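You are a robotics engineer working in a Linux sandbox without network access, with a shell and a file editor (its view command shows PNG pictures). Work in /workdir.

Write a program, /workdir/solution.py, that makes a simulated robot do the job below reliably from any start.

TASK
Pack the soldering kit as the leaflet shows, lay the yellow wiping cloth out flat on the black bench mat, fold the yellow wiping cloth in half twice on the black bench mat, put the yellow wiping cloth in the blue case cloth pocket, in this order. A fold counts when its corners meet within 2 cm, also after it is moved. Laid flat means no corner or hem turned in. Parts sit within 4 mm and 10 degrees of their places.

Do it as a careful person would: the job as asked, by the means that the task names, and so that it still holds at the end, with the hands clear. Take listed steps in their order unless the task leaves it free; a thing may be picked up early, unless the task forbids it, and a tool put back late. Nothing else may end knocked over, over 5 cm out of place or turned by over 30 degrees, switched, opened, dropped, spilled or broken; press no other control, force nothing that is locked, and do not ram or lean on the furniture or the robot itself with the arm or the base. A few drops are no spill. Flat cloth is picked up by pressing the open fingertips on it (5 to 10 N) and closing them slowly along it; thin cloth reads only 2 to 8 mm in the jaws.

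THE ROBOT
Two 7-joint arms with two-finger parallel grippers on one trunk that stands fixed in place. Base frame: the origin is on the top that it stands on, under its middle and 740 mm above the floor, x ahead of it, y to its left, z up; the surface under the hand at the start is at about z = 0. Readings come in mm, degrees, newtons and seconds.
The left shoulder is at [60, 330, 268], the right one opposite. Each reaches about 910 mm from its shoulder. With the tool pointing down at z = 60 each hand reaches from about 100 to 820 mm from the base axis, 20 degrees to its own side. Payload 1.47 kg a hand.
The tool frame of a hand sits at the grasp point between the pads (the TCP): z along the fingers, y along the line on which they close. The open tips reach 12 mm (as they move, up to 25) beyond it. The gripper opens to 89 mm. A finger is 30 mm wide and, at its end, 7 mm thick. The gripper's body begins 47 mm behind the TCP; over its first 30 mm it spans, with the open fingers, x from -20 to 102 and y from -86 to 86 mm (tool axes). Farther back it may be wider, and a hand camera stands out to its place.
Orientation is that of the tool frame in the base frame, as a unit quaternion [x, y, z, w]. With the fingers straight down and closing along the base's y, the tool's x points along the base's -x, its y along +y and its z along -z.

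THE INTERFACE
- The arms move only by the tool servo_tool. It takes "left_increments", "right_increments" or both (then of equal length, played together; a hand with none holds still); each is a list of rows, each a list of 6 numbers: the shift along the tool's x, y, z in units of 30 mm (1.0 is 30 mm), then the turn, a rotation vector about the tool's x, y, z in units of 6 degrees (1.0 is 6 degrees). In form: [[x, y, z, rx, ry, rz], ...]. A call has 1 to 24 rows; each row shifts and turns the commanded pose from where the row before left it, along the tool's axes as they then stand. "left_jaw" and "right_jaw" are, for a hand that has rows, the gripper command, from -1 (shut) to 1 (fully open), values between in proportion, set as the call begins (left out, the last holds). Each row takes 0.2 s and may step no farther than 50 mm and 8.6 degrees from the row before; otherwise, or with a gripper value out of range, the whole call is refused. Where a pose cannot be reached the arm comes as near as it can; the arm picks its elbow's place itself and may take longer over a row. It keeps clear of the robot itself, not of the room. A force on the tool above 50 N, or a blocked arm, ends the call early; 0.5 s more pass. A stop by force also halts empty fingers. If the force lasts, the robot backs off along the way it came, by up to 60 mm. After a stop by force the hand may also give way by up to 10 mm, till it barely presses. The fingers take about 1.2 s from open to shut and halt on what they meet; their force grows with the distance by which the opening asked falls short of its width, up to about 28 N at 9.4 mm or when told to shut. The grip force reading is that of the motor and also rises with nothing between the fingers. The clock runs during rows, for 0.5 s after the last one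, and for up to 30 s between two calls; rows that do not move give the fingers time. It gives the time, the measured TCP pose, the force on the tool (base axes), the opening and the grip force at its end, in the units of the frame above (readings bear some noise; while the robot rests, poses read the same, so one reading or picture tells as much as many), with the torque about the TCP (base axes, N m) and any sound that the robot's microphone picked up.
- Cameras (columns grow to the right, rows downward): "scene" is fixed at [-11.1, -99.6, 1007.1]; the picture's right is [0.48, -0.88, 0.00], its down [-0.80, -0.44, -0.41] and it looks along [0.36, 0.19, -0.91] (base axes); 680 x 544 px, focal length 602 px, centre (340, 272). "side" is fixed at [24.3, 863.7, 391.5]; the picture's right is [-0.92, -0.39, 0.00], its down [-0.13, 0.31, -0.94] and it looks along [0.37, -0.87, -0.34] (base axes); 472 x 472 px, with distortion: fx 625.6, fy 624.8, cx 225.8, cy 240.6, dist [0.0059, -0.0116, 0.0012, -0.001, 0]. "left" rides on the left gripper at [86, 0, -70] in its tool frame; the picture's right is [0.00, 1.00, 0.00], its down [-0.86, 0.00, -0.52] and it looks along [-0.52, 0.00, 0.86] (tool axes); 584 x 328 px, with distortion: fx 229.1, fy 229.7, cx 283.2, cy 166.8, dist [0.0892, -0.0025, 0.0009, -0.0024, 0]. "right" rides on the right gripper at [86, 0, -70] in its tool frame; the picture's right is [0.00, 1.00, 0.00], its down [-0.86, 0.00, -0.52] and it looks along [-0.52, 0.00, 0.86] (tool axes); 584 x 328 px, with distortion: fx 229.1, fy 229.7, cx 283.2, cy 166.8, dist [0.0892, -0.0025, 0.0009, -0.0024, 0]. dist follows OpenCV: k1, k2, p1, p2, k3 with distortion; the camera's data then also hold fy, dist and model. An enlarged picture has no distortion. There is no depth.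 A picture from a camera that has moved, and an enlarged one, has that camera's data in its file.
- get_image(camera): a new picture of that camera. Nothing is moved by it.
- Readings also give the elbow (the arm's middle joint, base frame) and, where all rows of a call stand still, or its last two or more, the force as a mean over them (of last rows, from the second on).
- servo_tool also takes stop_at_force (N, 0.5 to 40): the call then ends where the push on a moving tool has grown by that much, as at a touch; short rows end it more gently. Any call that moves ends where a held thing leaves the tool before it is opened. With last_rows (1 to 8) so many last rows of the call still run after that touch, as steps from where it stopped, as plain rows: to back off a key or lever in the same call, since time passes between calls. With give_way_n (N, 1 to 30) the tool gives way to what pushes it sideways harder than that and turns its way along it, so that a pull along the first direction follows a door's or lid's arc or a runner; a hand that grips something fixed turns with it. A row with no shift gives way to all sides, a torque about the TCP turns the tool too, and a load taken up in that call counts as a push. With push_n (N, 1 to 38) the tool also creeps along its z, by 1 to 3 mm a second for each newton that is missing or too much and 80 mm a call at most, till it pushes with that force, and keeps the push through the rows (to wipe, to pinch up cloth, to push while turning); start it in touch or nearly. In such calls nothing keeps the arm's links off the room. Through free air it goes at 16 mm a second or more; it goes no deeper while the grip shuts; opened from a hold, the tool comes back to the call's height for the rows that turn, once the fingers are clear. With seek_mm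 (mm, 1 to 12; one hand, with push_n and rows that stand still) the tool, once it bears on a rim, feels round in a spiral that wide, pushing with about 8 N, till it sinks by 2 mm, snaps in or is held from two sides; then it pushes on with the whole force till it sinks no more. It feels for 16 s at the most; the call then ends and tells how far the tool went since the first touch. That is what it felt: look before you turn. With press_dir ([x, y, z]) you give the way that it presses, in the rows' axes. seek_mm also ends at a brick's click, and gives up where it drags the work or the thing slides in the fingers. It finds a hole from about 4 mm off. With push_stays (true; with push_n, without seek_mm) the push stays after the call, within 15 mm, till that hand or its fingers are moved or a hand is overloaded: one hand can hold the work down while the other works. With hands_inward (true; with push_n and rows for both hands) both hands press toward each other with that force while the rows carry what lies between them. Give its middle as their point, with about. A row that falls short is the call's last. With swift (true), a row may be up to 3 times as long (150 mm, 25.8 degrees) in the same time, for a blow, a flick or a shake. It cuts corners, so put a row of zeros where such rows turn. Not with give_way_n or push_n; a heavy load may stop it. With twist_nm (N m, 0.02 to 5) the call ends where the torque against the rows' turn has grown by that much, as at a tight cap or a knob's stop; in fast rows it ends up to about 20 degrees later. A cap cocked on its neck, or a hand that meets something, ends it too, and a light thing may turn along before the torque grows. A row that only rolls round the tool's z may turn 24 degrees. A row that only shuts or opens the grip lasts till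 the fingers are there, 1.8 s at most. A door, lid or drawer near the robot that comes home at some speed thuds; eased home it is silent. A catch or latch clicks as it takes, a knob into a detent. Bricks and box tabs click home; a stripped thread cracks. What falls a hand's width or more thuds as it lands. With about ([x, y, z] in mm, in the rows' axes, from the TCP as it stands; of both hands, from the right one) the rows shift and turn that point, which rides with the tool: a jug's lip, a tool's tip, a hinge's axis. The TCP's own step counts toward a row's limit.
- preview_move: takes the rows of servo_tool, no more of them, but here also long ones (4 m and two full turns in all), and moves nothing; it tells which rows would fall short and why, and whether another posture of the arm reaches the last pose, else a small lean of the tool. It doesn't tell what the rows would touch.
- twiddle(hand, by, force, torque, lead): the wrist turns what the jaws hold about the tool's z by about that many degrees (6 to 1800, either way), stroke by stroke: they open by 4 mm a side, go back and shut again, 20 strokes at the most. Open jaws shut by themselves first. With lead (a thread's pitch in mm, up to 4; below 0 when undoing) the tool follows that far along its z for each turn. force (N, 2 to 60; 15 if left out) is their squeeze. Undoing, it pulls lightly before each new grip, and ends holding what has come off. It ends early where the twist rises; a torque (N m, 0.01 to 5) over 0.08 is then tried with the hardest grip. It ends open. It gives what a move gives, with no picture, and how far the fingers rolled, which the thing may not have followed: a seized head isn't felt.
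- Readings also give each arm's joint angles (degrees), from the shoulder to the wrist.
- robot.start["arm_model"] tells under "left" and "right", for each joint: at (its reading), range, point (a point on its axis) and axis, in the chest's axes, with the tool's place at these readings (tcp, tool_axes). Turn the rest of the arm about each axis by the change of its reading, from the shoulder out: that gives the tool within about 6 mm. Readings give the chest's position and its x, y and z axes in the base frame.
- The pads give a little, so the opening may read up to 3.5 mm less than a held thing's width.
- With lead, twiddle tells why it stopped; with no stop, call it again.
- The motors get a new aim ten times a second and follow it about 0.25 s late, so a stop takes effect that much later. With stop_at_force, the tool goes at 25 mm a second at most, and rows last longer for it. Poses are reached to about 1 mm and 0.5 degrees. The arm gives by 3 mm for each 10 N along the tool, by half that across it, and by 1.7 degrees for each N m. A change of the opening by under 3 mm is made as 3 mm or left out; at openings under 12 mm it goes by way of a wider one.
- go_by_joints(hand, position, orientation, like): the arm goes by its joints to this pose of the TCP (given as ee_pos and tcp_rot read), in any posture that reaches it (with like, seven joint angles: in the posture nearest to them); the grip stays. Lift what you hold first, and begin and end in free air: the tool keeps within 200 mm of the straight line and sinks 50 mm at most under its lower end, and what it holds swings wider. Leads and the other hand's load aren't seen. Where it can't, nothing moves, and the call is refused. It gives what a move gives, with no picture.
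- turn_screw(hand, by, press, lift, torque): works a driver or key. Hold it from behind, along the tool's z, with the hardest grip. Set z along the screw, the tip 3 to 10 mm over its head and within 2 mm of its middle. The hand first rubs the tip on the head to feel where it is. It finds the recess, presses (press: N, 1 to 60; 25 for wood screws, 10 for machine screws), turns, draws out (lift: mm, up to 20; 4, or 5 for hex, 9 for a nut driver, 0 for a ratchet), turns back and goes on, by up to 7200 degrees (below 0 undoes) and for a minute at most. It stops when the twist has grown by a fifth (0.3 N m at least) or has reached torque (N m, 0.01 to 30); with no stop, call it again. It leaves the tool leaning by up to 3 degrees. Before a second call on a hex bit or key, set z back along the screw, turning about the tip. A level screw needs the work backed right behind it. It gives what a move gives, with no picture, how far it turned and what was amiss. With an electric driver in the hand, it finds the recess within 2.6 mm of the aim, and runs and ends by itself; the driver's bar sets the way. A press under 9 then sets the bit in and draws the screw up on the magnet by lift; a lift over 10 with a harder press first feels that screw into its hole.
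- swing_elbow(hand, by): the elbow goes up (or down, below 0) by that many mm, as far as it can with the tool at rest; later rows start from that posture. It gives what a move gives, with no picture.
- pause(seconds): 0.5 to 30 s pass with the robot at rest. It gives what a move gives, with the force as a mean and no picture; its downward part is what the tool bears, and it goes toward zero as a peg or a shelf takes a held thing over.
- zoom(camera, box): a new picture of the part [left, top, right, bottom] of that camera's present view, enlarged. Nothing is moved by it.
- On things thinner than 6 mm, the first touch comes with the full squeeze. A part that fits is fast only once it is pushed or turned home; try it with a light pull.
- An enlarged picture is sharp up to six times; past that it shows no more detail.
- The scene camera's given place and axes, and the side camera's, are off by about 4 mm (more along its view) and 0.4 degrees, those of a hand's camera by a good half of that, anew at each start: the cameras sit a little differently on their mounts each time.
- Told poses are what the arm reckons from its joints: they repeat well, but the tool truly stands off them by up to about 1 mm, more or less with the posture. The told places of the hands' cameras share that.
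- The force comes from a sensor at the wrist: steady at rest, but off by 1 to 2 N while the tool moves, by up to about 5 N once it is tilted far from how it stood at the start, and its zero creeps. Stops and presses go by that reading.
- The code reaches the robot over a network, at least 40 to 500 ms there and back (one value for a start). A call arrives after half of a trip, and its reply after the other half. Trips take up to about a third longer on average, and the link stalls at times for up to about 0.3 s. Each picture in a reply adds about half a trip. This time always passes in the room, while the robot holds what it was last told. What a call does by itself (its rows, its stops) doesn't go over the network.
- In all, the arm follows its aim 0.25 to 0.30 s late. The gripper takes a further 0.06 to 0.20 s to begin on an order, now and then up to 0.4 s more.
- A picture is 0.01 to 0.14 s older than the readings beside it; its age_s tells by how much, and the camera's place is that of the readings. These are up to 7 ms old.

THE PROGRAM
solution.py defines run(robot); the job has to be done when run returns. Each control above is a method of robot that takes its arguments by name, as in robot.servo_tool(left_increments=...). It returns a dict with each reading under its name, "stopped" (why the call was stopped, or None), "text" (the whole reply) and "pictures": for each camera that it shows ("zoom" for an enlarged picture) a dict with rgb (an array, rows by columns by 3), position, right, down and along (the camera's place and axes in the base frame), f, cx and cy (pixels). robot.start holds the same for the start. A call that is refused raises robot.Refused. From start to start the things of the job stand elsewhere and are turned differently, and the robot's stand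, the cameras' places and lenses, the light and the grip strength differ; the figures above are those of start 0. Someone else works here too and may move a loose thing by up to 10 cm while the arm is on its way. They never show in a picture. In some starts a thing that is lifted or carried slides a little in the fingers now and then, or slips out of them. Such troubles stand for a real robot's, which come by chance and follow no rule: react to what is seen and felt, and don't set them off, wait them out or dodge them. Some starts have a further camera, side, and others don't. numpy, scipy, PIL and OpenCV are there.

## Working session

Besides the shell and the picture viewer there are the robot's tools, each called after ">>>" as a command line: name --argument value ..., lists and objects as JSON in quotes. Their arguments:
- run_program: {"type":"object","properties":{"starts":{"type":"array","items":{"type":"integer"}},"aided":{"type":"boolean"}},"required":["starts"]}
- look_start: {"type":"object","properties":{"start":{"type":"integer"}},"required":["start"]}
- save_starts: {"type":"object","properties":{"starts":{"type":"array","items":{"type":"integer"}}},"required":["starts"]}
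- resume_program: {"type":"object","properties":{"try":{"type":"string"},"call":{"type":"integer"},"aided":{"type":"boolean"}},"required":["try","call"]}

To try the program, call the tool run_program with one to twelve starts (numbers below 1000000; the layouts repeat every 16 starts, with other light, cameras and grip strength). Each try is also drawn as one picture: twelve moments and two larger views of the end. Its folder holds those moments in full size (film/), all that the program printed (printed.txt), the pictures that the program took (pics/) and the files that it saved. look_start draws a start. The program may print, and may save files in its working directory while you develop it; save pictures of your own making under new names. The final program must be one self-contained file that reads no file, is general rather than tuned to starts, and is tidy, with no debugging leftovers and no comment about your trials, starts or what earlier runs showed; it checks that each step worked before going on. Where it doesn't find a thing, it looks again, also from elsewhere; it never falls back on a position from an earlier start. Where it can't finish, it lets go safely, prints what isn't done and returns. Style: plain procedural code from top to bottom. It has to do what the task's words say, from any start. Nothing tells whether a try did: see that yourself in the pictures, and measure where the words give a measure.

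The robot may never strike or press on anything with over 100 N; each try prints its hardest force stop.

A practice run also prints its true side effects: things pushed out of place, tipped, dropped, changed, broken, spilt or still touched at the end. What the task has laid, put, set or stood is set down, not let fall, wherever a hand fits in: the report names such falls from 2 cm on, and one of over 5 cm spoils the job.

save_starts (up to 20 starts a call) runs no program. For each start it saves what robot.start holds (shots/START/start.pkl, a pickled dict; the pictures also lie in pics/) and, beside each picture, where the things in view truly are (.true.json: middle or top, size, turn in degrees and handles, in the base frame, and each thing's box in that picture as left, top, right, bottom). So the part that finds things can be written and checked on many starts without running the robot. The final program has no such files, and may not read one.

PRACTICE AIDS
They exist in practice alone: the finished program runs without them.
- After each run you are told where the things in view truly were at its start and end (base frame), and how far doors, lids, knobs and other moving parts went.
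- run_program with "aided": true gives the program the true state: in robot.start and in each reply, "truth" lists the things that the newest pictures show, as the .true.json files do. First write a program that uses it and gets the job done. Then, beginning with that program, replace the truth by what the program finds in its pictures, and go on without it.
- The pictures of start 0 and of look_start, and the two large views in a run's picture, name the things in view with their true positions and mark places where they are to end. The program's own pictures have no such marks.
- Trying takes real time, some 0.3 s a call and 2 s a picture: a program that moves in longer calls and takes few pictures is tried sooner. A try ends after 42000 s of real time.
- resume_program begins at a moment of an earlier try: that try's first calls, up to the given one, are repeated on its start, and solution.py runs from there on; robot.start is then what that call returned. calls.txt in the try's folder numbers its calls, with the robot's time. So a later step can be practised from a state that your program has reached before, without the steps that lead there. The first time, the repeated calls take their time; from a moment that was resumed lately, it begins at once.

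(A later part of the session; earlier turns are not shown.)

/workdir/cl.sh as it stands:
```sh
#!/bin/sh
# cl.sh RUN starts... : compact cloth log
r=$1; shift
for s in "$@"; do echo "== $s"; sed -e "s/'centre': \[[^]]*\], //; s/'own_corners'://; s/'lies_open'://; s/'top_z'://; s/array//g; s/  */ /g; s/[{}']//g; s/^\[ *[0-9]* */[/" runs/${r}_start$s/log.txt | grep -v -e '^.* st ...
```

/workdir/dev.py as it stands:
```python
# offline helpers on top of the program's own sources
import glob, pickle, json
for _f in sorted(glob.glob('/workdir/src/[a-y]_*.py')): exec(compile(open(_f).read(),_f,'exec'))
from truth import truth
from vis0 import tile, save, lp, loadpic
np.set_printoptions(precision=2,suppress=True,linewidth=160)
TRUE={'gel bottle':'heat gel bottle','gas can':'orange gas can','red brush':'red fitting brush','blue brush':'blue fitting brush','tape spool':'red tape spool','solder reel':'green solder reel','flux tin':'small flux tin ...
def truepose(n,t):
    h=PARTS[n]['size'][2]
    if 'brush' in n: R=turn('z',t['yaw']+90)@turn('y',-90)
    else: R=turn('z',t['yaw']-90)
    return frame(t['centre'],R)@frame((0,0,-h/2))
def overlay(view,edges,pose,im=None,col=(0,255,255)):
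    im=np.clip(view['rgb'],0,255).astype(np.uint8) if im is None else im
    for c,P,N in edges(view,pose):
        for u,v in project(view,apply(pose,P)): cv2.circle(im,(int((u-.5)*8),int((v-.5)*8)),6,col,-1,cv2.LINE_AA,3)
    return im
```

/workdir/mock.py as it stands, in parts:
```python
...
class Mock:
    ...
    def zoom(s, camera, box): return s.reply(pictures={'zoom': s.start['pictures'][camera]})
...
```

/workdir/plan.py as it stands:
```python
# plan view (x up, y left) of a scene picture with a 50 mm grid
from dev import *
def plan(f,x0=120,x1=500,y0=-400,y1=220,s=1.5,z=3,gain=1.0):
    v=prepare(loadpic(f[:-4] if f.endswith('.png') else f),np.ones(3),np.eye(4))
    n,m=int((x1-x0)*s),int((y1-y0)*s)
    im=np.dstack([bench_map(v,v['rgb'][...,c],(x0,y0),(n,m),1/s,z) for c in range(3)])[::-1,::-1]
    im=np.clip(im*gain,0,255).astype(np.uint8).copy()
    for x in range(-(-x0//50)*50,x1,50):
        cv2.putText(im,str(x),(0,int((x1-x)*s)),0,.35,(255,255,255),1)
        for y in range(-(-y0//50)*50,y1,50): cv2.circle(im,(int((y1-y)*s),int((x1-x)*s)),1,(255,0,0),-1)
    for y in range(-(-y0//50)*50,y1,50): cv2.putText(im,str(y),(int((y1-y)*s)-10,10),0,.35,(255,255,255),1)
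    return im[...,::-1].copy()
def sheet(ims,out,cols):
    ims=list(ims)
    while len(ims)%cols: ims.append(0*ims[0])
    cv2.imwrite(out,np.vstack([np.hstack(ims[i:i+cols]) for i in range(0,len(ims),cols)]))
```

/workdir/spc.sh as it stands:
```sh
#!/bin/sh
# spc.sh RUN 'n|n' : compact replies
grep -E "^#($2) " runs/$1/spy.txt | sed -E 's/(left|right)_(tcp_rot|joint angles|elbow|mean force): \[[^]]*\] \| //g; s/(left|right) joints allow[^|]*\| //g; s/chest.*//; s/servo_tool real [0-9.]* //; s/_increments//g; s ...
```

>>> run_program --starts '[0,12,15,16,28,31,32,44,47,48,60,63]' --aided true

```text
start 0: the program ran to its end; ended at 186 s after 78 calls; force stops 1, the hardest at 50 N; side effects: sk cloth is still touched; picture: runs/032_start0/film.png
truly, at the start (base frame, mm): orange gas can middle [416.0, -84.0, 55.0], turned -84.0 degrees; heat gel bottle middle [418.0, 152.0, 40.0], turned -45.0 degrees; red fitting brush middle [262.0, 80.0, 13.0], turned -93.0 degrees; blue fitting brush middle [235.0, 25.0, 13.0], turned -85.0 degrees; small flux tin middle [388.0, 42.0, 18.0], turned 101.0 degrees; green solder reel middle [335.0, 143.0, 23.0], turned 116.0 degrees; red tape spool middle [408.0, -26.0, 14.0], turned -177.0 degrees; brown abrasive block middle [288.0, -53.0, 15.0], turned -81.0 degrees; small olive box middle [221.0, 145.0, 16.0], turned 37.0 degrees; yellow wiping cloth middle [309.0, -221.0, 6.0], its own corners [[175.0, -148.0, 3.0], [168.0, -327.0, 1.0], [441.0, -354.0, 1.0], [446.0, -119.0, 4.0]], 64% lying open; black bench mat top [322.0, 0.0, 2.0], turned 90.0 degrees; blue case cloth pocket top [431.0, 330.0, 4.0], turned 90.0 degrees; soldering kit leaflet middle [595.0, -10.0, 133.0], turned -90.0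 degrees; yellow pipe tail middle [363.0, -386.0, 49.0], turned 90.0 degrees; blue pipe tail middle [311.0, -386.0, 49.0], turned 90.0 degrees; blue soldering case middle [345.0, 330.0, 19.0], turned -90.0 degrees
truly, at the end (base frame, mm): orange gas can middle [238.0, 507.0, 53.0], turned -87.0 degrees; heat gel bottle middle [267.0, 567.0, 38.0], turned -45.0 degrees; red fitting brush middle [437.0, 596.0, 11.0], turned 83.0 degrees; blue fitting brush middle [457.0, 505.0, 24.0], turned 21.0 degrees; small flux tin middle [326.0, 566.0, 16.0], turned 102.0 degrees; green solder reel middle [293.0, 506.0, 21.0], turned 112.0 degrees; red tape spool middle [424.0, 497.0, 12.0], turned 172.0 degrees; brown abrasive block middle [375.0, 563.0, 13.0], turned -62.0 degrees; small olive box middle [354.0, 506.0, 14.0], turned 28.0 degrees; yellow wiping cloth middle [318.0, -526.0, 170.0], its own corners [[311.0, -368.0, 15.0], [326.0, -636.0, 96.0], [343.0, -599.0, 345.0], [318.0, -582.0, 70.0]], 16% lying open; black bench mat top [322.0, 0.0, 2.0], turned 90.0 degrees; blue case cloth pocket top [431.0, 330.0, 4.0], turned 90.0 degrees; manifold leaflet middle [509.0, -670.0, 133.0], turned -90.0 degrees; new cartridge middle [205.0, 665.0, 30.0], turned 90.0 degrees; blue pipe tail middle [312.0, -402.0, 47.0], turned 91.0 degrees; yellow pipe tail middle [357.0, -398.0, 48.0], turned 90.0 degrees

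start 12: the program ran to its end; ended at 174 s after 78 calls; force stops 1, the hardest at 50 N; side effects: sk cloth is still touched; picture: runs/032_start12/film.png
truly, at the start (base frame, mm): orange gas can middle [455.0, -57.0, 55.0], turned 147.0 degrees; heat gel bottle middle [426.0, 22.0, 40.0], turned 18.0 degrees; red fitting brush middle [281.0, 63.0, 13.0], turned -71.0 degrees; blue fitting brush middle [280.0, 0.0, 13.0], turned -90.0 degrees; small flux tin middle [353.0, -80.0, 18.0], turned 10.0 degrees; green solder reel middle [382.0, 130.0, 23.0], turned -97.0 degrees; red tape spool middle [153.0, -70.0, 14.0], turned 13.0 degrees; brown abrasive block middle [244.0, -71.0, 15.0], turned 41.0 degrees; small olive box middle [214.0, 135.0, 16.0], turned -163.0 degrees; yellow wiping cloth middle [309.0, -221.0, 6.0], its own corners [[175.0, -148.0, 3.0], [168.0, -327.0, 1.0], [441.0, -354.0, 1.0], [446.0, -119.0, 4.0]], 64% lying open; black bench mat top [322.0, 0.0, 2.0], turned 90.0 degrees; blue case cloth pocket top [431.0, 330.0, 4.0], turned 90.0 degrees; yellow pipe tail middle [363.0, -386.0, 49.0], turned 90.0 degrees; blue pipe tail middle [311.0, -386.0, 49.0], turned 90.0 degrees; soldering kit leaflet middle [595.0, -10.0, 133.0], turned -90.0 degrees; red pipe tail middle [259.0, -386.0, 49.0], turned 90.0 degrees
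truly, at the end (base frame, mm): orange gas can middle [231.0, 504.0, 53.0], turned 148.0 degrees; heat gel bottle middle [267.0, 566.0, 38.0], turned 24.0 degrees; red fitting brush middle [437.0, 557.0, 11.0], turned 117.0 degrees; blue fitting brush middle [458.0, 502.0, 26.0], turned -91.0 degrees; small flux tin middle [329.0, 564.0, 16.0], turned 10.0 degrees; green solder reel middle [299.0, 502.0, 21.0], turned -97.0 degrees; red tape spool middle [382.0, 570.0, 12.0], turned 1.0 degrees; brown abrasive block middle [419.0, 501.0, 13.0], turned 53.0 degrees; small olive box middle [358.0, 504.0, 14.0], turned -161.0 degrees; yellow wiping cloth middle [317.0, -528.0, 169.0], its own corners [[314.0, -369.0, 15.0], [320.0, -645.0, 97.0], [347.0, -599.0, 344.0], [317.0, -582.0, 68.0]], 18% lying open; black bench mat top [322.0, 0.0, 2.0], turned 90.0 degrees; blue case cloth pocket top [431.0, 330.0, 4.0], turned 90.0 degrees; manifold leaflet middle [509.0, -670.0, 133.0], turned -90.0 degrees; yellow pipe tail middle [357.0, -398.0, 48.0], turned 90.0 degrees; push-fit stop end middle [194.0, -553.0, 15.0], turned 90.0 degrees; push-fit stop end middle [182.0, -606.0, 15.0], turned 90.0 degrees

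start 15: the program ran to its end; ended at 187 s after 80 calls; force stops 0; side effects: sk cloth is still touched; picture: runs/032_start15/film.png
truly, at the start (base frame, mm): orange gas can middle [439.0, -145.0, 55.0], turned 21.0 degrees; heat gel bottle middle [458.0, 14.0, 40.0], turned 153.0 degrees; red fitting brush middle [272.0, -26.0, 13.0], turned -97.0 degrees; blue fitting brush middle [237.0, -79.0, 13.0], turned -85.0 degrees; small flux tin middle [353.0, -159.0, 18.0], turned -89.0 degrees; green solder reel middle [388.0, -37.0, 23.0], turned -59.0 degrees; red tape spool middle [203.0, 37.0, 14.0], turned -10.0 degrees; brown abrasive block middle [301.0, 50.0, 15.0], turned -175.0 degrees; small olive box middle [260.0, -192.0, 16.0], turned -12.0 degrees; yellow wiping cloth middle [309.0, -321.0, 6.0], its own corners [[175.0, -248.0, 3.0], [168.0, -427.0, 1.0], [441.0, -454.0, 1.0], [446.0, -219.0, 4.0]], 64% lying open; black bench mat top [323.0, -100.0, 2.0], turned 90.0 degrees; blue case cloth pocket top [431.0, 230.0, 4.0], turned 90.0 degrees; yellow pipe tail middle [363.0, -486.0, 49.0], turned 90.0 degrees; soldering kit leaflet middle [595.0, -110.0, 133.0], turned -90.0 degrees; blue pipe tail middle [311.0, -486.0, 49.0], turned 90.0 degrees; blue soldering case middle [345.0, 230.0, 19.0], turned -90.0 degrees
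truly, at the end (base frame, mm): orange gas can middle [236.0, 405.0, 53.0], turned 25.0 degrees; heat gel bottle middle [263.0, 467.0, 38.0], turned 158.0 degrees; red fitting brush middle [439.0, 461.0, 25.0], turned -105.0 degrees; blue fitting brush middle [461.0, 406.0, 23.0], turned -83.0 degrees; small flux tin middle [305.0, 474.0, 16.0], turned -90.0 degrees; green solder reel middle [294.0, 405.0, 21.0], turned -61.0 degrees; red tape spool middle [423.0, 403.0, 12.0], turned -17.0 degrees; brown abrasive block middle [386.0, 471.0, 13.0], turned 169.0 degrees; small olive box middle [363.0, 403.0, 14.0], turned -11.0 degrees; yellow wiping cloth middle [314.0, -551.0, 162.0], its own corners [[273.0, -430.0, 1.0], [314.0, -649.0, 98.0], [346.0, -599.0, 343.0], [316.0, -624.0, 75.0]], 17% lying open; black bench mat top [323.0, -100.0, 2.0], turned 90.0 degrees; blue case cloth pocket top [431.0, 230.0, 4.0], turned 90.0 degrees; blue pipe tail middle [311.0, -503.0, 47.0], turned 90.0 degrees; yellow pipe tail middle [351.0, -492.0, 48.0], turned 92.0 degrees; red pipe tail middle [256.0, -505.0, 47.0], turned 90.0 degrees; white pipe liner middle [311.0, -534.0, 17.0], turned 90.0 degrees

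start 16: the program ran to its end; ended at 191 s after 78 calls; force stops 0; side effects: sk cloth is still touched; picture: runs/032_start16/film.png
truly, at the start (base frame, mm): orange gas can middle [416.0, -84.0, 55.0], turned -84.0 degrees; heat gel bottle middle [418.0, 152.0, 40.0], turned -45.0 degrees; red fitting brush middle [262.0, 80.0, 13.0], turned -93.0 degrees; blue fitting brush middle [235.0, 25.0, 13.0], turned -85.0 degrees; small flux tin middle [388.0, 42.0, 18.0], turned 101.0 degrees; green solder reel middle [335.0, 143.0, 23.0], turned 116.0 degrees; red tape spool middle [408.0, -26.0, 14.0], turned -177.0 degrees; brown abrasive block middle [288.0, -53.0, 15.0], turned -81.0 degrees; small olive box middle [221.0, 145.0, 16.0], turned 37.0 degrees; yellow wiping cloth middle [309.0, -221.0, 6.0], its own corners [[175.0, -148.0, 3.0], [168.0, -327.0, 1.0], [441.0, -354.0, 1.0], [446.0, -119.0, 4.0]], 64% lying open; black bench mat top [322.0, 0.0, 2.0], turned 90.0 degrees; blue case cloth pocket top [431.0, 330.0, 4.0], turned 90.0 degrees; yellow pipe tail middle [363.0, -386.0, 49.0], turned 90.0 degrees; blue pipe tail middle [311.0, -386.0, 49.0], turned 90.0 degrees; soldering kit leaflet middle [595.0, -10.0, 133.0], turned -90.0 degrees; red pipe tail middle [259.0, -386.0, 49.0], turned 90.0 degrees
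truly, at the end (base frame, mm): orange gas can middle [238.0, 506.0, 53.0], turned -88.0 degrees; heat gel bottle middle [264.0, 566.0, 38.0], turned -44.0 degrees; red fitting brush middle [437.0, 574.0, 23.0], turned -94.0 degrees; blue fitting brush middle [445.0, 498.0, 24.0], turned -96.0 degrees; small flux tin middle [323.0, 568.0, 16.0], turned 101.0 degrees; green solder reel middle [300.0, 503.0, 21.0], turned 110.0 degrees; red tape spool middle [411.0, 496.0, 12.0], turned 180.0 degrees; brown abrasive block middle [378.0, 560.0, 13.0], turned -58.0 degrees; small olive box middle [359.0, 506.0, 14.0], turned 36.0 degrees; yellow wiping cloth middle [318.0, -527.0, 169.0], its own corners [[325.0, -366.0, 17.0], [324.0, -640.0, 96.0], [346.0, -598.0, 344.0], [313.0, -591.0, 70.0]], 17% lying open; black bench mat top [322.0, 0.0, 2.0], turned 90.0 degrees; blue case cloth pocket top [431.0, 330.0, 4.0], turned 90.0 degrees; manifold leaflet middle [509.0, -670.0, 133.0], turned -90.0 degrees; blue pipe tail middle [312.0, -403.0, 47.0], turned 90.0 degrees; yellow pipe tail middle [357.0, -399.0, 48.0], turned 90.0 degrees; push-fit stop end middle [182.0, -606.0, 15.0], turned 90.0 degrees

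start 28: the program ran to its end; ended at 179 s after 78 calls; force stops 1, the hardest at 50 N; side effects: sk cloth is still touched; picture: runs/032_start28/film.png
truly, at the start (base frame, mm): orange gas can middle [455.0, -57.0, 55.0], turned 147.0 degrees; heat gel bottle middle [426.0, 22.0, 40.0], turned 18.0 degrees; red fitting brush middle [281.0, 63.0, 13.0], turned -71.0 degrees; blue fitting brush middle [280.0, 0.0, 13.0], turned -90.0 degrees; small flux tin middle [353.0, -80.0, 18.0], turned 10.0 degrees; green solder reel middle [382.0, 130.0, 23.0], turned -97.0 degrees; red tape spool middle [153.0, -70.0, 14.0], turned 13.0 degrees; brown abrasive block middle [244.0, -71.0, 15.0], turned 41.0 degrees; small olive box middle [214.0, 135.0, 16.0], turned -163.0 degrees; yellow wiping cloth middle [309.0, -221.0, 6.0], its own corners [[175.0, -148.0, 3.0], [168.0, -327.0, 1.0], [441.0, -354.0, 1.0], [446.0, -119.0, 4.0]], 64% lying open; black bench mat top [322.0, 0.0, 2.0], turned 90.0 degrees; blue case cloth pocket top [431.0, 330.0, 4.0], turned 90.0 degrees; blue soldering case middle [345.0, 330.0, 19.0], turned -90.0 degrees; yellow pipe tail middle [363.0, -386.0, 49.0], turned 90.0 degrees; soldering kit leaflet middle [595.0, -10.0, 133.0], turned -90.0 degrees; blue pipe tail middle [311.0, -386.0, 49.0], turned 90.0 degrees
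truly, at the end (base frame, mm): orange gas can middle [240.0, 504.0, 53.0], turned 169.0 degrees; heat gel bottle middle [268.0, 566.0, 38.0], turned 22.0 degrees; red fitting brush middle [426.0, 554.0, 23.0], turned -83.0 degrees; blue fitting brush middle [457.0, 496.0, 26.0], turned -98.0 degrees; small flux tin middle [331.0, 565.0, 16.0], turned 10.0 degrees; green solder reel middle [294.0, 503.0, 21.0], turned -96.0 degrees; red tape spool middle [393.0, 545.0, 12.0], turned -34.0 degrees; brown abrasive block middle [419.0, 501.0, 13.0], turned 44.0 degrees; small olive box middle [359.0, 506.0, 14.0], turned -164.0 degrees; yellow wiping cloth middle [322.0, -516.0, 171.0], its own corners [[302.0, -367.0, 15.0], [326.0, -622.0, 92.0], [343.0, -598.0, 343.0], [333.0, -571.0, 68.0]], 19% lying open; black bench mat top [322.0, 0.0, 2.0], turned 90.0 degrees; blue case cloth pocket top [431.0, 330.0, 4.0], turned 90.0 degrees; manifold leaflet middle [509.0, -670.0, 133.0], turned -90.0 degrees; new cartridge middle [205.0, 665.0, 30.0], turned 90.0 degrees; yellow pipe tail middle [366.0, -403.0, 47.0], turned 90.0 degrees; push-fit stop end middle [194.0, -553.0, 15.0], turned 90.0 degrees

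start 31: the program ran to its end; ended at 262 s after 109 calls; force stops 1, the hardest at 50 N; side effects: sk cloth is still touched; picture: runs/032_start31/film.png
truly, at the start (base frame, mm): orange gas can middle [439.0, -145.0, 55.0], turned 21.0 degrees; heat gel bottle middle [458.0, 14.0, 40.0], turned 153.0 degrees; red fitting brush middle [272.0, -26.0, 13.0], turned -97.0 degrees; blue fitting brush middle [237.0, -79.0, 13.0], turned -85.0 degrees; small flux tin middle [353.0, -159.0, 18.0], turned -89.0 degrees; green solder reel middle [388.0, -37.0, 23.0], turned -59.0 degrees; red tape spool middle [203.0, 37.0, 14.0], turned -10.0 degrees; brown abrasive block middle [301.0, 50.0, 15.0], turned -175.0 degrees; small olive box middle [260.0, -192.0, 16.0], turned -12.0 degrees; yellow wiping cloth middle [309.0, -321.0, 6.0], its own corners [[175.0, -248.0, 3.0], [168.0, -427.0, 1.0], [441.0, -454.0, 1.0], [446.0, -219.0, 4.0]], 64% lying open; black bench mat top [323.0, -100.0, 2.0], turned 90.0 degrees; blue case cloth pocket top [431.0, 230.0, 4.0], turned 90.0 degrees; yellow pipe tail middle [363.0, -486.0, 49.0], turned 90.0 degrees; blue pipe tail middle [311.0, -486.0, 49.0], turned 90.0 degrees; red pipe tail middle [259.0, -486.0, 49.0], turned 90.0 degrees; white pipe liner middle [363.0, -534.0, 17.0], turned 90.0 degrees
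truly, at the end (base frame, mm): orange gas can middle [233.0, 406.0, 53.0], turned 27.0 degrees; heat gel bottle middle [265.0, 467.0, 38.0], turned 161.0 degrees; red fitting brush middle [440.0, 499.0, 11.0], turned 89.0 degrees; blue fitting brush middle [468.0, 369.0, 11.0], turned 103.0 degrees; small flux tin middle [350.0, -158.0, 18.0], turned -88.0 degrees; green solder reel middle [294.0, 404.0, 21.0], turned -62.0 degrees; red tape spool middle [411.0, 411.0, 12.0], turned -15.0 degrees; brown abrasive block middle [385.0, 469.0, 13.0], turned -171.0 degrees; small olive box middle [356.0, 405.0, 14.0], turned -14.0 degrees; yellow wiping cloth middle [305.0, -559.0, 197.0], its own corners [[322.0, -500.0, 38.0], [334.0, -590.0, 220.0], [360.0, -562.0, 228.0], [253.0, -522.0, 36.0]], 14% lying open; black bench mat top [323.0, -100.0, 2.0], turned 90.0 degrees; blue case cloth pocket top [431.0, 230.0, 4.0], turned 90.0 degrees; blue pipe tail middle [308.0, -504.0, 47.0], turned 90.0 degrees; yellow pipe tail middle [363.0, -486.0, 49.0], turned 90.0 degrees; red pipe tail middle [263.0, -504.0, 47.0], turned 90.0 degrees; pressure reducer leaflet middle [476.0, 720.0, 133.0], turned -89.0 degrees

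start 32: the program ran to its end; ended at 184 s after 78 calls; force stops 0; side effects: sk cloth is still touched; picture: runs/032_start32/film.png
truly, at the start (base frame, mm): orange gas can middle [416.0, -84.0, 55.0], turned -84.0 degrees; heat gel bottle middle [418.0, 152.0, 40.0], turned -45.0 degrees; red fitting brush middle [262.0, 80.0, 13.0], turned -93.0 degrees; blue fitting brush middle [235.0, 25.0, 13.0], turned -85.0 degrees; small flux tin middle [388.0, 42.0, 18.0], turned 101.0 degrees; green solder reel middle [335.0, 143.0, 23.0], turned 116.0 degrees; red tape spool middle [408.0, -26.0, 14.0], turned -177.0 degrees; brown abrasive block middle [288.0, -53.0, 15.0], turned -81.0 degrees; small olive box middle [221.0, 145.0, 16.0], turned 37.0 degrees; yellow wiping cloth middle [309.0, -221.0, 6.0], its own corners [[175.0, -148.0, 3.0], [168.0, -327.0, 1.0], [441.0, -354.0, 1.0], [446.0, -119.0, 4.0]], 64% lying open; black bench mat top [322.0, 0.0, 2.0], turned 90.0 degrees; blue case cloth pocket top [431.0, 330.0, 4.0], turned 90.0 degrees; soldering kit leaflet middle [595.0, -10.0, 133.0], turned -90.0 degrees; yellow pipe tail middle [363.0, -386.0, 49.0], turned 90.0 degrees; blue pipe tail middle [311.0, -386.0, 49.0], turned 90.0 degrees; red pipe tail middle [259.0, -386.0, 49.0], turned 90.0 degrees
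truly, at the end (base frame, mm): orange gas can middle [234.0, 504.0, 53.0], turned -91.0 degrees; heat gel bottle middle [266.0, 565.0, 38.0], turned -45.0 degrees; red fitting brush middle [442.0, 574.0, 22.0], turned -96.0 degrees; blue fitting brush middle [456.0, 506.0, 24.0], turned -79.0 degrees; small flux tin middle [329.0, 567.0, 16.0], turned 101.0 degrees; green solder reel middle [298.0, 499.0, 21.0], turned 112.0 degrees; red tape spool middle [422.0, 502.0, 12.0], turned 179.0 degrees; brown abrasive block middle [379.0, 563.0, 13.0], turned -62.0 degrees; small olive box middle [360.0, 502.0, 14.0], turned 47.0 degrees; yellow wiping cloth middle [314.0, -523.0, 172.0], its own corners [[302.0, -371.0, 15.0], [271.0, -617.0, 99.0], [342.0, -599.0, 336.0], [322.0, -579.0, 71.0]], 19% lying open; black bench mat top [322.0, 0.0, 2.0], turned 90.0 degrees; blue case cloth pocket top [431.0, 330.0, 4.0], turned 90.0 degrees; manifold leaflet middle [509.0, -670.0, 133.0], turned -90.0 degrees; new cartridge middle [205.0, 665.0, 30.0], turned 90.0 degrees; yellow pipe tail middle [358.0, -400.0, 48.0], turned 91.0 degrees; push-fit stop end middle [194.0, -553.0, 15.0], turned 90.0 degrees

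start 44: the program ran to its end; ended at 184 s after 78 calls; force stops 1, the hardest at 50 N; side effects: sk cloth is still touched; picture: runs/032_start44/film.png
truly, at the start (base frame, mm): orange gas can middle [455.0, -57.0, 55.0], turned 147.0 degrees; heat gel bottle middle [426.0, 22.0, 40.0], turned 18.0 degrees; red fitting brush middle [281.0, 63.0, 13.0], turned -71.0 degrees; blue fitting brush middle [280.0, 0.0, 13.0], turned -90.0 degrees; small flux tin middle [353.0, -80.0, 18.0], turned 10.0 degrees; green solder reel middle [382.0, 130.0, 23.0], turned -97.0 degrees; red tape spool middle [153.0, -70.0, 14.0], turned 13.0 degrees; brown abrasive block middle [244.0, -71.0, 15.0], turned 41.0 degrees; small olive box middle [214.0, 135.0, 16.0], turned -163.0 degrees; yellow wiping cloth middle [309.0, -221.0, 6.0], its own corners [[175.0, -148.0, 3.0], [168.0, -327.0, 1.0], [441.0, -354.0, 1.0], [446.0, -119.0, 4.0]], 64% lying open; black bench mat top [322.0, 0.0, 2.0], turned 90.0 degrees; blue case cloth pocket top [431.0, 330.0, 4.0], turned 90.0 degrees; soldering kit leaflet middle [595.0, -10.0, 133.0], turned -90.0 degrees; yellow pipe tail middle [363.0, -386.0, 49.0], turned 90.0 degrees; blue pipe tail middle [311.0, -386.0, 49.0], turned 90.0 degrees; red pipe tail middle [259.0, -386.0, 49.0], turned 90.0 degrees
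truly, at the end (base frame, mm): orange gas can middle [232.0, 505.0, 53.0], turned 148.0 degrees; heat gel bottle middle [267.0, 566.0, 38.0], turned 24.0 degrees; red fitting brush middle [441.0, 558.0, 11.0], turned -65.0 degrees; blue fitting brush middle [466.0, 504.0, 26.0], turned -89.0 degrees; small flux tin middle [327.0, 565.0, 16.0], turned 10.0 degrees; green solder reel middle [295.0, 499.0, 21.0], turned -102.0 degrees; red tape spool middle [379.0, 583.0, 12.0], turned -19.0 degrees; brown abrasive block middle [421.0, 505.0, 13.0], turned 42.0 degrees; small olive box middle [360.0, 506.0, 14.0], turned -161.0 degrees; yellow wiping cloth middle [317.0, -527.0, 169.0], its own corners [[324.0, -366.0, 16.0], [317.0, -645.0, 97.0], [345.0, -599.0, 343.0], [337.0, -573.0, 75.0]], 17% lying open; black bench mat top [322.0, 0.0, 2.0], turned 90.0 degrees; blue case cloth pocket top [431.0, 330.0, 4.0], turned 90.0 degrees; manifold leaflet middle [509.0, -670.0, 133.0], turned -90.0 degrees; new cartridge middle [205.0, 665.0, 30.0], turned 90.0 degrees; blue pipe tail middle [311.0, -402.0, 47.0], turned 90.0 degrees; yellow pipe tail middle [357.0, -398.0, 48.0], turned 90.0 degrees

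start 47: the program ran to its end; ended at 203 s after 103 calls; force stops 0; side effects: sk cloth is still touched; picture: runs/032_start47/film.png
truly, at the start (base frame, mm): orange gas can middle [439.0, -145.0, 55.0], turned 21.0 degrees; heat gel bottle middle [458.0, 14.0, 40.0], turned 153.0 degrees; red fitting brush middle [272.0, -26.0, 13.0], turned -97.0 degrees; blue fitting brush middle [237.0, -79.0, 13.0], turned -85.0 degrees; small flux tin middle [353.0, -159.0, 18.0], turned -89.0 degrees; green solder reel middle [388.0, -37.0, 23.0], turned -59.0 degrees; red tape spool middle [203.0, 37.0, 14.0], turned -10.0 degrees; brown abrasive block middle [301.0, 50.0, 15.0], turned -175.0 degrees; small olive box middle [260.0, -192.0, 16.0], turned -12.0 degrees; yellow wiping cloth middle [309.0, -321.0, 6.0], its own corners [[175.0, -248.0, 3.0], [167.0, -427.0, 1.0], [441.0, -454.0, 1.0], [446.0, -220.0, 4.0]], 64% lying open; black bench mat top [322.0, -100.0, 2.0], turned 90.0 degrees; blue case cloth pocket top [431.0, 230.0, 4.0], turned 90.0 degrees; yellow pipe tail middle [363.0, -486.0, 49.0], turned 90.0 degrees; blue pipe tail middle [311.0, -486.0, 49.0], turned 90.0 degrees; soldering kit leaflet middle [595.0, -110.0, 133.0], turned -90.0 degrees; red pipe tail middle [259.0, -486.0, 49.0], turned 90.0 degrees
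truly, at the end (base frame, mm): orange gas can middle [431.0, 10.0, 22.0], turned 4.0 degrees; heat gel bottle middle [335.0, 568.0, 17.0], turned 86.0 degrees; red fitting brush middle [436.0, 469.0, 34.0], turned -105.0 degrees; blue fitting brush middle [471.0, 365.0, 11.0], turned 105.0 degrees; small flux tin middle [302.0, 446.0, 26.0], turned -16.0 degrees; green solder reel middle [297.0, 406.0, 21.0], turned -62.0 degrees; red tape spool middle [415.0, 411.0, 12.0], turned -16.0 degrees; brown abrasive block middle [388.0, 467.0, 13.0], turned -173.0 degrees; small olive box middle [357.0, 404.0, 14.0], turned -14.0 degrees; yellow wiping cloth middle [313.0, -544.0, 163.0], its own corners [[298.0, -430.0, 1.0], [364.0, -635.0, 101.0], [343.0, -598.0, 343.0], [343.0, -587.0, 68.0]], 16% lying open; black bench mat top [322.0, -100.0, 2.0], turned 90.0 degrees; blue case cloth pocket top [431.0, 230.0, 4.0], turned 90.0 degrees; yellow pipe tail middle [359.0, -503.0, 47.0], turned 89.0 degrees; red pipe tail middle [253.0, -498.0, 48.0], turned 90.0 degrees; green pipe tail middle [207.0, -486.0, 49.0], turned 90.0 degrees; pressure reducer leaflet middle [491.0, 732.0, 133.0], turned -85.0 degrees

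start 48: the program ran to its end; ended at 174 s after 78 calls; force stops 2, the hardest at 50 N; side effects: sk cloth is still touched; picture: runs/032_start48/film.png
truly, at the start (base frame, mm): orange gas can middle [416.0, -84.0, 55.0], turned -84.0 degrees; heat gel bottle middle [418.0, 152.0, 40.0], turned -45.0 degrees; red fitting brush middle [262.0, 80.0, 13.0], turned -93.0 degrees; blue fitting brush middle [235.0, 25.0, 13.0], turned -85.0 degrees; small flux tin middle [388.0, 42.0, 18.0], turned 101.0 degrees; green solder reel middle [335.0, 143.0, 23.0], turned 116.0 degrees; red tape spool middle [408.0, -26.0, 14.0], turned -177.0 degrees; brown abrasive block middle [288.0, -53.0, 15.0], turned -81.0 degrees; small olive box middle [221.0, 145.0, 16.0], turned 37.0 degrees; yellow wiping cloth middle [309.0, -221.0, 6.0], its own corners [[175.0, -148.0, 3.0], [168.0, -327.0, 1.0], [441.0, -354.0, 1.0], [446.0, -119.0, 4.0]], 64% lying open; black bench mat top [322.0, 0.0, 2.0], turned 90.0 degrees; blue case cloth pocket top [431.0, 330.0, 4.0], turned 90.0 degrees; soldering kit leaflet middle [595.0, -10.0, 133.0], turned -90.0 degrees; yellow pipe tail middle [363.0, -386.0, 49.0], turned 90.0 degrees; blue pipe tail middle [311.0, -386.0, 49.0], turned 90.0 degrees; blue soldering case middle [345.0, 330.0, 19.0], turned -90.0 degrees
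truly, at the end (base frame, mm): orange gas can middle [237.0, 506.0, 53.0], turned -89.0 degrees; heat gel bottle middle [266.0, 569.0, 38.0], turned -45.0 degrees; red fitting brush middle [262.0, 80.0, 13.0], turned -93.0 degrees; blue fitting brush middle [451.0, 509.0, 24.0], turned -81.0 degrees; small flux tin middle [327.0, 567.0, 16.0], turned 101.0 degrees; green solder reel middle [281.0, 127.0, 23.0], turned 114.0 degrees; red tape spool middle [415.0, 504.0, 12.0], turned 180.0 degrees; brown abrasive block middle [382.0, 557.0, 13.0], turned -64.0 degrees; small olive box middle [353.0, 507.0, 14.0], turned 35.0 degrees; yellow wiping cloth middle [318.0, -525.0, 169.0], its own corners [[316.0, -370.0, 15.0], [332.0, -630.0, 94.0], [346.0, -599.0, 343.0], [316.0, -588.0, 67.0]], 17% lying open; black bench mat top [322.0, 0.0, 2.0], turned 90.0 degrees; blue case cloth pocket top [431.0, 330.0, 4.0], turned 90.0 degrees; manifold leaflet middle [509.0, -670.0, 133.0], turned -90.0 degrees; blue pipe tail middle [307.0, -402.0, 47.0], turned 89.0 degrees; yellow pipe tail middle [357.0, -398.0, 48.0], turned 91.0 degrees; push-fit stop end middle [194.0, -553.0, 15.0], turned 90.0 degrees

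start 60: the program ran to its end; ended at 173 s after 78 calls; force stops 1, the hardest at 50 N; side effects: sk cloth is still touched; picture: runs/032_start60/film.png
truly, at the start (base frame, mm): orange gas can middle [455.0, -57.0, 55.0], turned 147.0 degrees; heat gel bottle middle [426.0, 22.0, 40.0], turned 18.0 degrees; red fitting brush middle [281.0, 63.0, 13.0], turned -71.0 degrees; blue fitting brush middle [280.0, 0.0, 13.0], turned -90.0 degrees; small flux tin middle [353.0, -80.0, 18.0], turned 10.0 degrees; green solder reel middle [382.0, 130.0, 23.0], turned -97.0 degrees; red tape spool middle [153.0, -70.0, 14.0], turned 13.0 degrees; brown abrasive block middle [244.0, -71.0, 15.0], turned 41.0 degrees; small olive box middle [214.0, 135.0, 16.0], turned -163.0 degrees; yellow wiping cloth middle [309.0, -221.0, 6.0], its own corners [[175.0, -148.0, 3.0], [168.0, -327.0, 1.0], [441.0, -354.0, 1.0], [446.0, -119.0, 4.0]], 64% lying open; black bench mat top [322.0, 0.0, 2.0], turned 90.0 degrees; blue case cloth pocket top [431.0, 330.0, 4.0], turned 90.0 degrees; soldering kit leaflet middle [595.0, -10.0, 133.0], turned -90.0 degrees; blue soldering case middle [345.0, 330.0, 19.0], turned -90.0 degrees; yellow pipe tail middle [363.0, -386.0, 49.0], turned 90.0 degrees; blue pipe tail middle [311.0, -386.0, 49.0], turned 90.0 degrees
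truly, at the end (base frame, mm): orange gas can middle [234.0, 502.0, 53.0], turned 151.0 degrees; heat gel bottle middle [270.0, 565.0, 38.0], turned 23.0 degrees; red fitting brush middle [439.0, 548.0, 11.0], turned -63.0 degrees; blue fitting brush middle [461.0, 494.0, 26.0], turned -94.0 degrees; small flux tin middle [328.0, 564.0, 16.0], turned 4.0 degrees; green solder reel middle [294.0, 503.0, 21.0], turned -96.0 degrees; red tape spool middle [384.0, 568.0, 12.0], turned 14.0 degrees; brown abrasive block middle [422.0, 503.0, 13.0], turned 36.0 degrees; small olive box middle [356.0, 505.0, 14.0], turned -161.0 degrees; yellow wiping cloth middle [317.0, -530.0, 169.0], its own corners [[305.0, -372.0, 15.0], [325.0, -638.0, 97.0], [346.0, -599.0, 344.0], [347.0, -577.0, 74.0]], 19% lying open; black bench mat top [322.0, 0.0, 2.0], turned 90.0 degrees; blue case cloth pocket top [431.0, 330.0, 4.0], turned 90.0 degrees; manifold leaflet middle [509.0, -670.0, 133.0], turned -90.0 degrees; new cartridge middle [205.0, 665.0, 30.0], turned 90.0 degrees; blue pipe tail middle [315.0, -403.0, 47.0], turned 87.0 degrees; yellow pipe tail middle [358.0, -400.0, 48.0], turned 90.0 degrees

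start 63: the program ran to its end; ended at 182 s after 80 calls; force stops 0; side effects: mf tail red tipped; sk cloth is still touched; picture: runs/032_start63/film.png
truly, at the start (base frame, mm): orange gas can middle [439.0, -145.0, 55.0], turned 21.0 degrees; heat gel bottle middle [458.0, 14.0, 40.0], turned 153.0 degrees; red fitting brush middle [272.0, -26.0, 13.0], turned -97.0 degrees; blue fitting brush middle [237.0, -79.0, 13.0], turned -85.0 degrees; small flux tin middle [353.0, -159.0, 18.0], turned -89.0 degrees; green solder reel middle [388.0, -37.0, 23.0], turned -59.0 degrees; red tape spool middle [203.0, 37.0, 14.0], turned -10.0 degrees; brown abrasive block middle [301.0, 50.0, 15.0], turned -175.0 degrees; small olive box middle [260.0, -192.0, 16.0], turned -12.0 degrees; yellow wiping cloth middle [309.0, -321.0, 6.0], its own corners [[175.0, -248.0, 3.0], [168.0, -427.0, 1.0], [441.0, -454.0, 1.0], [446.0, -219.0, 4.0]], 64% lying open; black bench mat top [323.0, -100.0, 2.0], turned 90.0 degrees; blue case cloth pocket top [431.0, 230.0, 4.0], turned 90.0 degrees; yellow pipe tail middle [363.0, -486.0, 49.0], turned 90.0 degrees; blue pipe tail middle [311.0, -486.0, 49.0], turned 90.0 degrees; white pipe liner middle [363.0, -534.0, 17.0], turned 90.0 degrees; red pipe tail middle [259.0, -486.0, 49.0], turned 90.0 degrees
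truly, at the end (base frame, mm): orange gas can middle [232.0, 406.0, 53.0], turned 26.0 degrees; heat gel bottle middle [317.0, 448.0, 17.0], turned -103.0 degrees; red fitting brush middle [452.0, 479.0, 11.0], turned 78.0 degrees; blue fitting brush middle [475.0, 390.0, 11.0], turned -81.0 degrees; small flux tin middle [352.0, 512.0, 26.0], turned -3.0 degrees; green solder reel middle [300.0, 405.0, 21.0], turned -61.0 degrees; red tape spool middle [412.0, 429.0, 21.0], turned 10.0 degrees; brown abrasive block middle [392.0, 454.0, 26.0], turned -168.0 degrees; small olive box middle [360.0, 409.0, 14.0], turned -8.0 degrees; yellow wiping cloth middle [310.0, -551.0, 162.0], its own corners [[265.0, -433.0, 1.0], [311.0, -642.0, 97.0], [343.0, -598.0, 344.0], [320.0, -624.0, 73.0]], 17% lying open; black bench mat top [323.0, -100.0, 2.0], turned 90.0 degrees; blue case cloth pocket top [431.0, 230.0, 4.0], turned 90.0 degrees; blue pipe tail middle [311.0, -503.0, 47.0], turned 90.0 degrees; yellow pipe tail middle [354.0, -495.0, 48.0], turned 91.0 degrees; pressure reducer leaflet middle [489.0, 732.0, 133.0], turned -85.0 degrees; white pipe liner middle [363.0, -534.0, 17.0], turned 90.0 degrees
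```

```bash
cd /workdir; W=210 ./cl.sh 032 0 12 15 16 28 44 60 63 | grep -v -e calibrate -e rewinding -e FAILED
```

```text
== 0
[158.1 #64] dragged 0 [[199, -148, 3], [192, -318, 1], [468, -336, 1], [431, 1, 4]] top 24.0 open 0.79 d [275, 276, 170, 339, 328, 398]
[173.0 #71] pinched 30 False 0 [(0.0, 20.5), (2.4, 27.8)] [([421.5, -19.1]), ([ 445.6, -316. ])]
== 12
[148.8 #64] dragged 0 [[198, -145, 3], [184, -318, 1], [460, -341, 1], [432, -5, 4]] top 24.0 open 0.8 d [272, 276, 173, 337, 327, 399]
[162.2 #71] pinched 30 False 0 [(0.0, 19.2), (2.5, 23.3)] [([419.1, -23.6]), ([ 440.1, -320.6])]
== 15
[160.9 #66] dragged 0 [[198, -250, 3], [192, -418, 1], [468, -436, 1], [430, -100, 4]] top 24.0 open 0.78 d [276, 276, 168, 338, 327, 397]
[174.6 #73] pinched 30 False 0 [(0.0, 21.1), (2.4, 28.1)] [([ 421.9, -118.6]), ([ 446.4, -416.6])]
== 16
[161.1 #64] dragged 1 [[197, -147, 3], [188, -319, 1], [464, -337, 1], [430, -1, 4]] top 25.0 open 0.81 d [274, 276, 172, 337, 327, 399]
[176.9 #71] pinched 30 False 0 [(0.0, 20.3), (2.3, 28.3)] [([420.2, -18.5]), ([ 442.4, -318.2])]
== 28
[152.2 #64] dragged 1 [[199, -147, 3], [188, -319, 1], [466, -336, 1], [430, 1, 4]] top 24.0 open 0.81 d [274, 278, 172, 338, 327, 401]
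[166.3 #71] pinched 30 False 0 [(0.0, 20.5), (2.4, 27.7)] [([418.3, -16.6]), ([ 443.7, -318. ])]
== 44
[157.3 #64] dragged 0 [[199, -149, 3], [192, -318, 1], [469, -335, 1], [431, 1, 4]] top 24.0 open 0.79 d [276, 277, 169, 338, 327, 398]
[171.7 #71] pinched 30 False 0 [(0.0, 19.2), (2.4, 26.8)] [([421. , -16.2]), ([ 447.7, -315.9])]
== 60
[147.7 #64] dragged 1 [[197, -148, 3], [190, -320, 1], [467, -336, 1], [431, 0, 4]] top 25.0 open 0.81 d [276, 277, 172, 337, 329, 400]
[161.1 #71] pinched 30 False 0 [(0.0, 20.5), (2.5, 27.6)] [([420.7, -15.6]), ([ 446.8, -316.7])]
== 63
[156.6 #66] dragged 1 [[193, -248, 3], [189, -418, 1], [463, -439, 1], [429, -104, 4]] top 24.0 open 0.79 d [276, 274, 170, 336, 330, 395]
[170.1 #73] pinched 30 False 0 [(0.0, 18.5), (2.3, 26.1)] [([ 423.5, -120.5]), ([ 441.6, -421.2])]
```

```bash
cd /workdir
ls runs/032_start12/pics | grep zoom.png; python3 -c "
from plan import *
import glob
f=sorted(glob.glob('runs/032_start12/pics/*zoom.png'))
g=sorted(glob.glob('runs/032_start16/pics/*zoom.png'))
sheet([plan(f[2],160,500,-360,40,2),plan(g[2],160,500,-360,40,2)],'v/m.png',2)"; ./spc.sh 032_start12 '68|69|70|71'
```

```text
004_zoom.png
069_zoom.png
083_zoom.png
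099_zoom.png
#68 sim 158.3 {'left': 2, 'right': 2} L[427.5, -22.3, 31.5] | Lforce: [0.3, 0.4, 0.2] | Ltq: [-0.05, 0.02, 0.0] | Lo: 29.5 | Lgf: 0.1 | R[450.0, -321.1, 30.9] | Rforce: [0.4, 0.2, 0.2] | Rtq: [-0.03, 0.04, 0.02] | Ro: 30.0 | Rgf: 0.0 | 
#69 sim 159.7 {'left': 3, 'right': 3, 'push_n': 8} L[428.7, -22.3, 27.2] | Lforce: [-3.5, 3.8, 9.7] | Ltq: [0.11, 0.34, -0.06] | Lo: 30.8 | Lgf: 2.3 | R[451.2, -320.4, 25.7] | Rforce: [-0.4, 0.6, 9.7] | Rtq: [-0.11, 0.31, 0.01] | Ro: 30.5 | Rgf: 1.0 | 
#70 sim 161.1 {'left': 3, 'right': 3, 'push_n': 8, 'Ljaw': -1.0, 'Rjaw': -1.0} L[419.1, -23.6, 27.6] | Lforce: [2.8, -0.5, 4.5] | Ltq: [-0.11, 0.02, 0.01] | Lo: 0.0 | Lgf: 19.6 | R[440.1, -320.6, 26.0] | Rforce: [1.3, -0.2, 7.1] | Rtq: [-0.04, 0.01, 0.02] | Ro: 2.5 | Rgf: 24.5 | 
#71 sim 162.2 {'left': 2, 'right': 2} L[416.5, -22.3, 37.7] | Lforce: [0.3, 0.5, -0.2] | Ltq: [-0.06, 0.03, -0.01] | Lo: 0.0 | Lgf: 19.2 | R[437.3, -321.1, 36.7] | Rforce: [1.0, 0.2, -0.2] | Rtq: [-0.03, 0.14, 0.0] | Ro: 2.5 | Rgf: 23.3 | 
```

View /workdir/v/m.png

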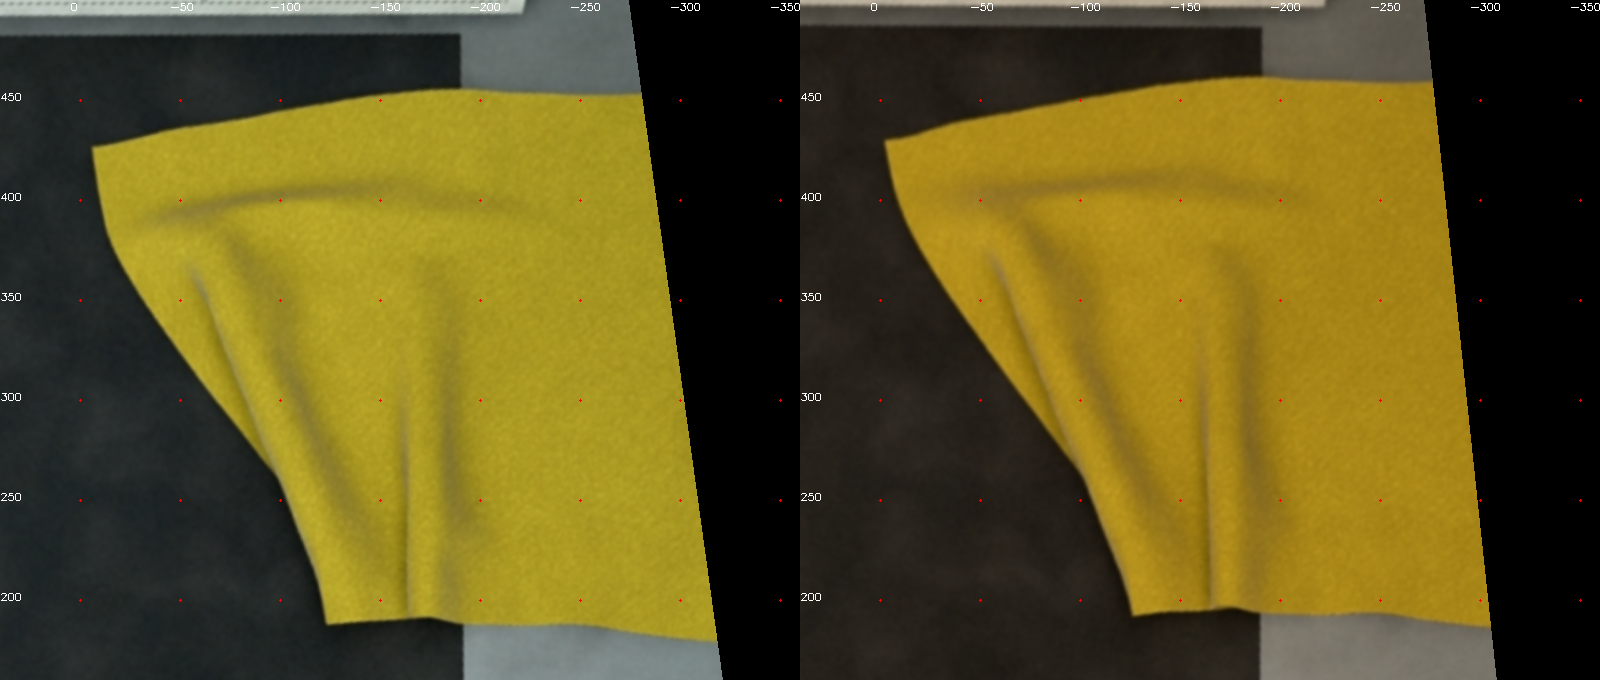

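```bash
cd /workdir && for s in 0 12 16 63; do grep -E "start|dragged|pinched|FAILED" runs/032_start$s/log.txt | cut -c1-30 | tr '\n' ' '; echo; done; grep -E "start|RESULT" runs/031_start15/log.txt | cut -c1-20 | tr '\n' ' '; grep -h "stop" runs/032_start12/spy.txt | cut -c1-200 | head -3;  grep -h -o -E "^#[0-9]+|[Ss]topped[^|]*" runs/032_start48/spy.txt | grep -B1 topped | head
```

```text
[ 369 133.4 #52] start [[175,  [ 504 158.1 #64] dragged 0 [[1 [ 595 173.0 #71]   pinched 30  [ 788 184.9 #78] FAILED [[310, 
[ 346 126.2 #52] start [[175,  [ 458 148.8 #64] dragged 0 [[1 [ 534 162.2 #71]   pinched 30  [ 718 173.2 #78] FAILED [[314, 
[ 374 135.7 #52] start [[175,  [ 512 161.1 #64] dragged 1 [[1 [ 621 176.9 #71]   pinched 30  [ 818 189.1 #78] FAILED [[324, 
[ 371 135.0 #54] start [[175,  [ 481 156.6 #66] dragged 1 [[1 [ 567 170.1 #73]   pinched 30  [ 744 181.3 #80] FAILED [[265, 
[ 757 189.3 #80] RES [ 960 227.6 #101] RE [1174 265.8 #122] RE [1369 307.2 #145] RE [1592 346.3 #166] RE [1810 382.5 #186] RE #42 servo_tool real 13.1 sim 105.1 {'left_increments': 16} time: 105.1 | left_ee_pos: [455.8, 571.3, 86.7] | left_tcp_rot: [-0.166, 0.986, 0.008, 0.008] | left_force: [0.5, 0.4, -0.1] | left_ft_torque
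#43 servo_tool real 3.8 sim 106.5 {'left_increments': 1, 'left_jaw': -0.011235955056179803} time: 106.5 | left_ee_pos: [455.7, 570.9, 87.4] | left_tcp_rot: [-0.166, 0.986, 0.009, 0.009] | left_force: 
#44 servo_tool real 2.5 sim 107.5 {'left_increments': 1} time: 107.5 | left_ee_pos: [452.2, 567.3, 129.7] | left_tcp_rot: [-0.168, 0.986, 0.001, -0.002] | left_force: [0.5, 0.5, 0.0] | left_ft_torque:
#40
stopped in row 14 (left hand): the force on the tool passed its limit at 50 N (the readings are from after the stop); the commanded pose is now the measured one
--
#42
stopped in row 15 (left hand): the force on the tool passed its limit at 50 N (the readings are from after the stop); the commanded pose is now the measured one
--
#71
stopped in row 2 (left hand): the held thing left the tool; the commanded pose is now the measured one
```

```bash
cd /workdir && for d in runs/032_start*; do echo $d $(stat -c %y $d/pics/002_scene.png | cut -c12-19) $(stat -c %y $d/log.txt | cut -c12-19); done; for d in runs/031_start*; do echo $d $(stat -c %y $d/pics/002_scene.png | cut -c12-19) $(stat -c %y $d/log.txt | cut -c12-19) $(tail -1 $d/log.txt | cut -c1-14); done
```

```text
runs/032_start0 00:00:00 14:35:29
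runs/032_start12 00:00:00 14:34:51
runs/032_start15 00:00:00 14:35:23
runs/032_start16 00:00:00 14:35:59
runs/032_start28 00:00:00 14:35:07
runs/032_start31 00:00:00 14:42:37
runs/032_start32 00:00:00 14:35:23
runs/032_start44 00:00:00 14:35:34
runs/032_start47 00:00:00 14:36:21
runs/032_start48 00:00:00 14:34:53
runs/032_start60 00:00:00 14:34:57
runs/032_start63 00:00:00 14:35:14
runs/031_start0 00:00:00 13:53:45 [2024 426.7 #1
runs/031_start12 00:00:00 13:50:48 [1822 385.3 #1
runs/031_start15 00:00:00 13:51:04 [1838 395.2 #1
runs/031_start16 00:00:00 13:31:24
runs/031_start28 00:00:00 13:36:01
runs/031_start31 00:00:00 13:34:55
runs/031_start48 00:00:00 13:54:00 [2040 397.9 #2
runs/031_start60 00:00:00 13:47:43
runs/031_start63 00:00:00 13:51:38 [1870 401.3 #1
```

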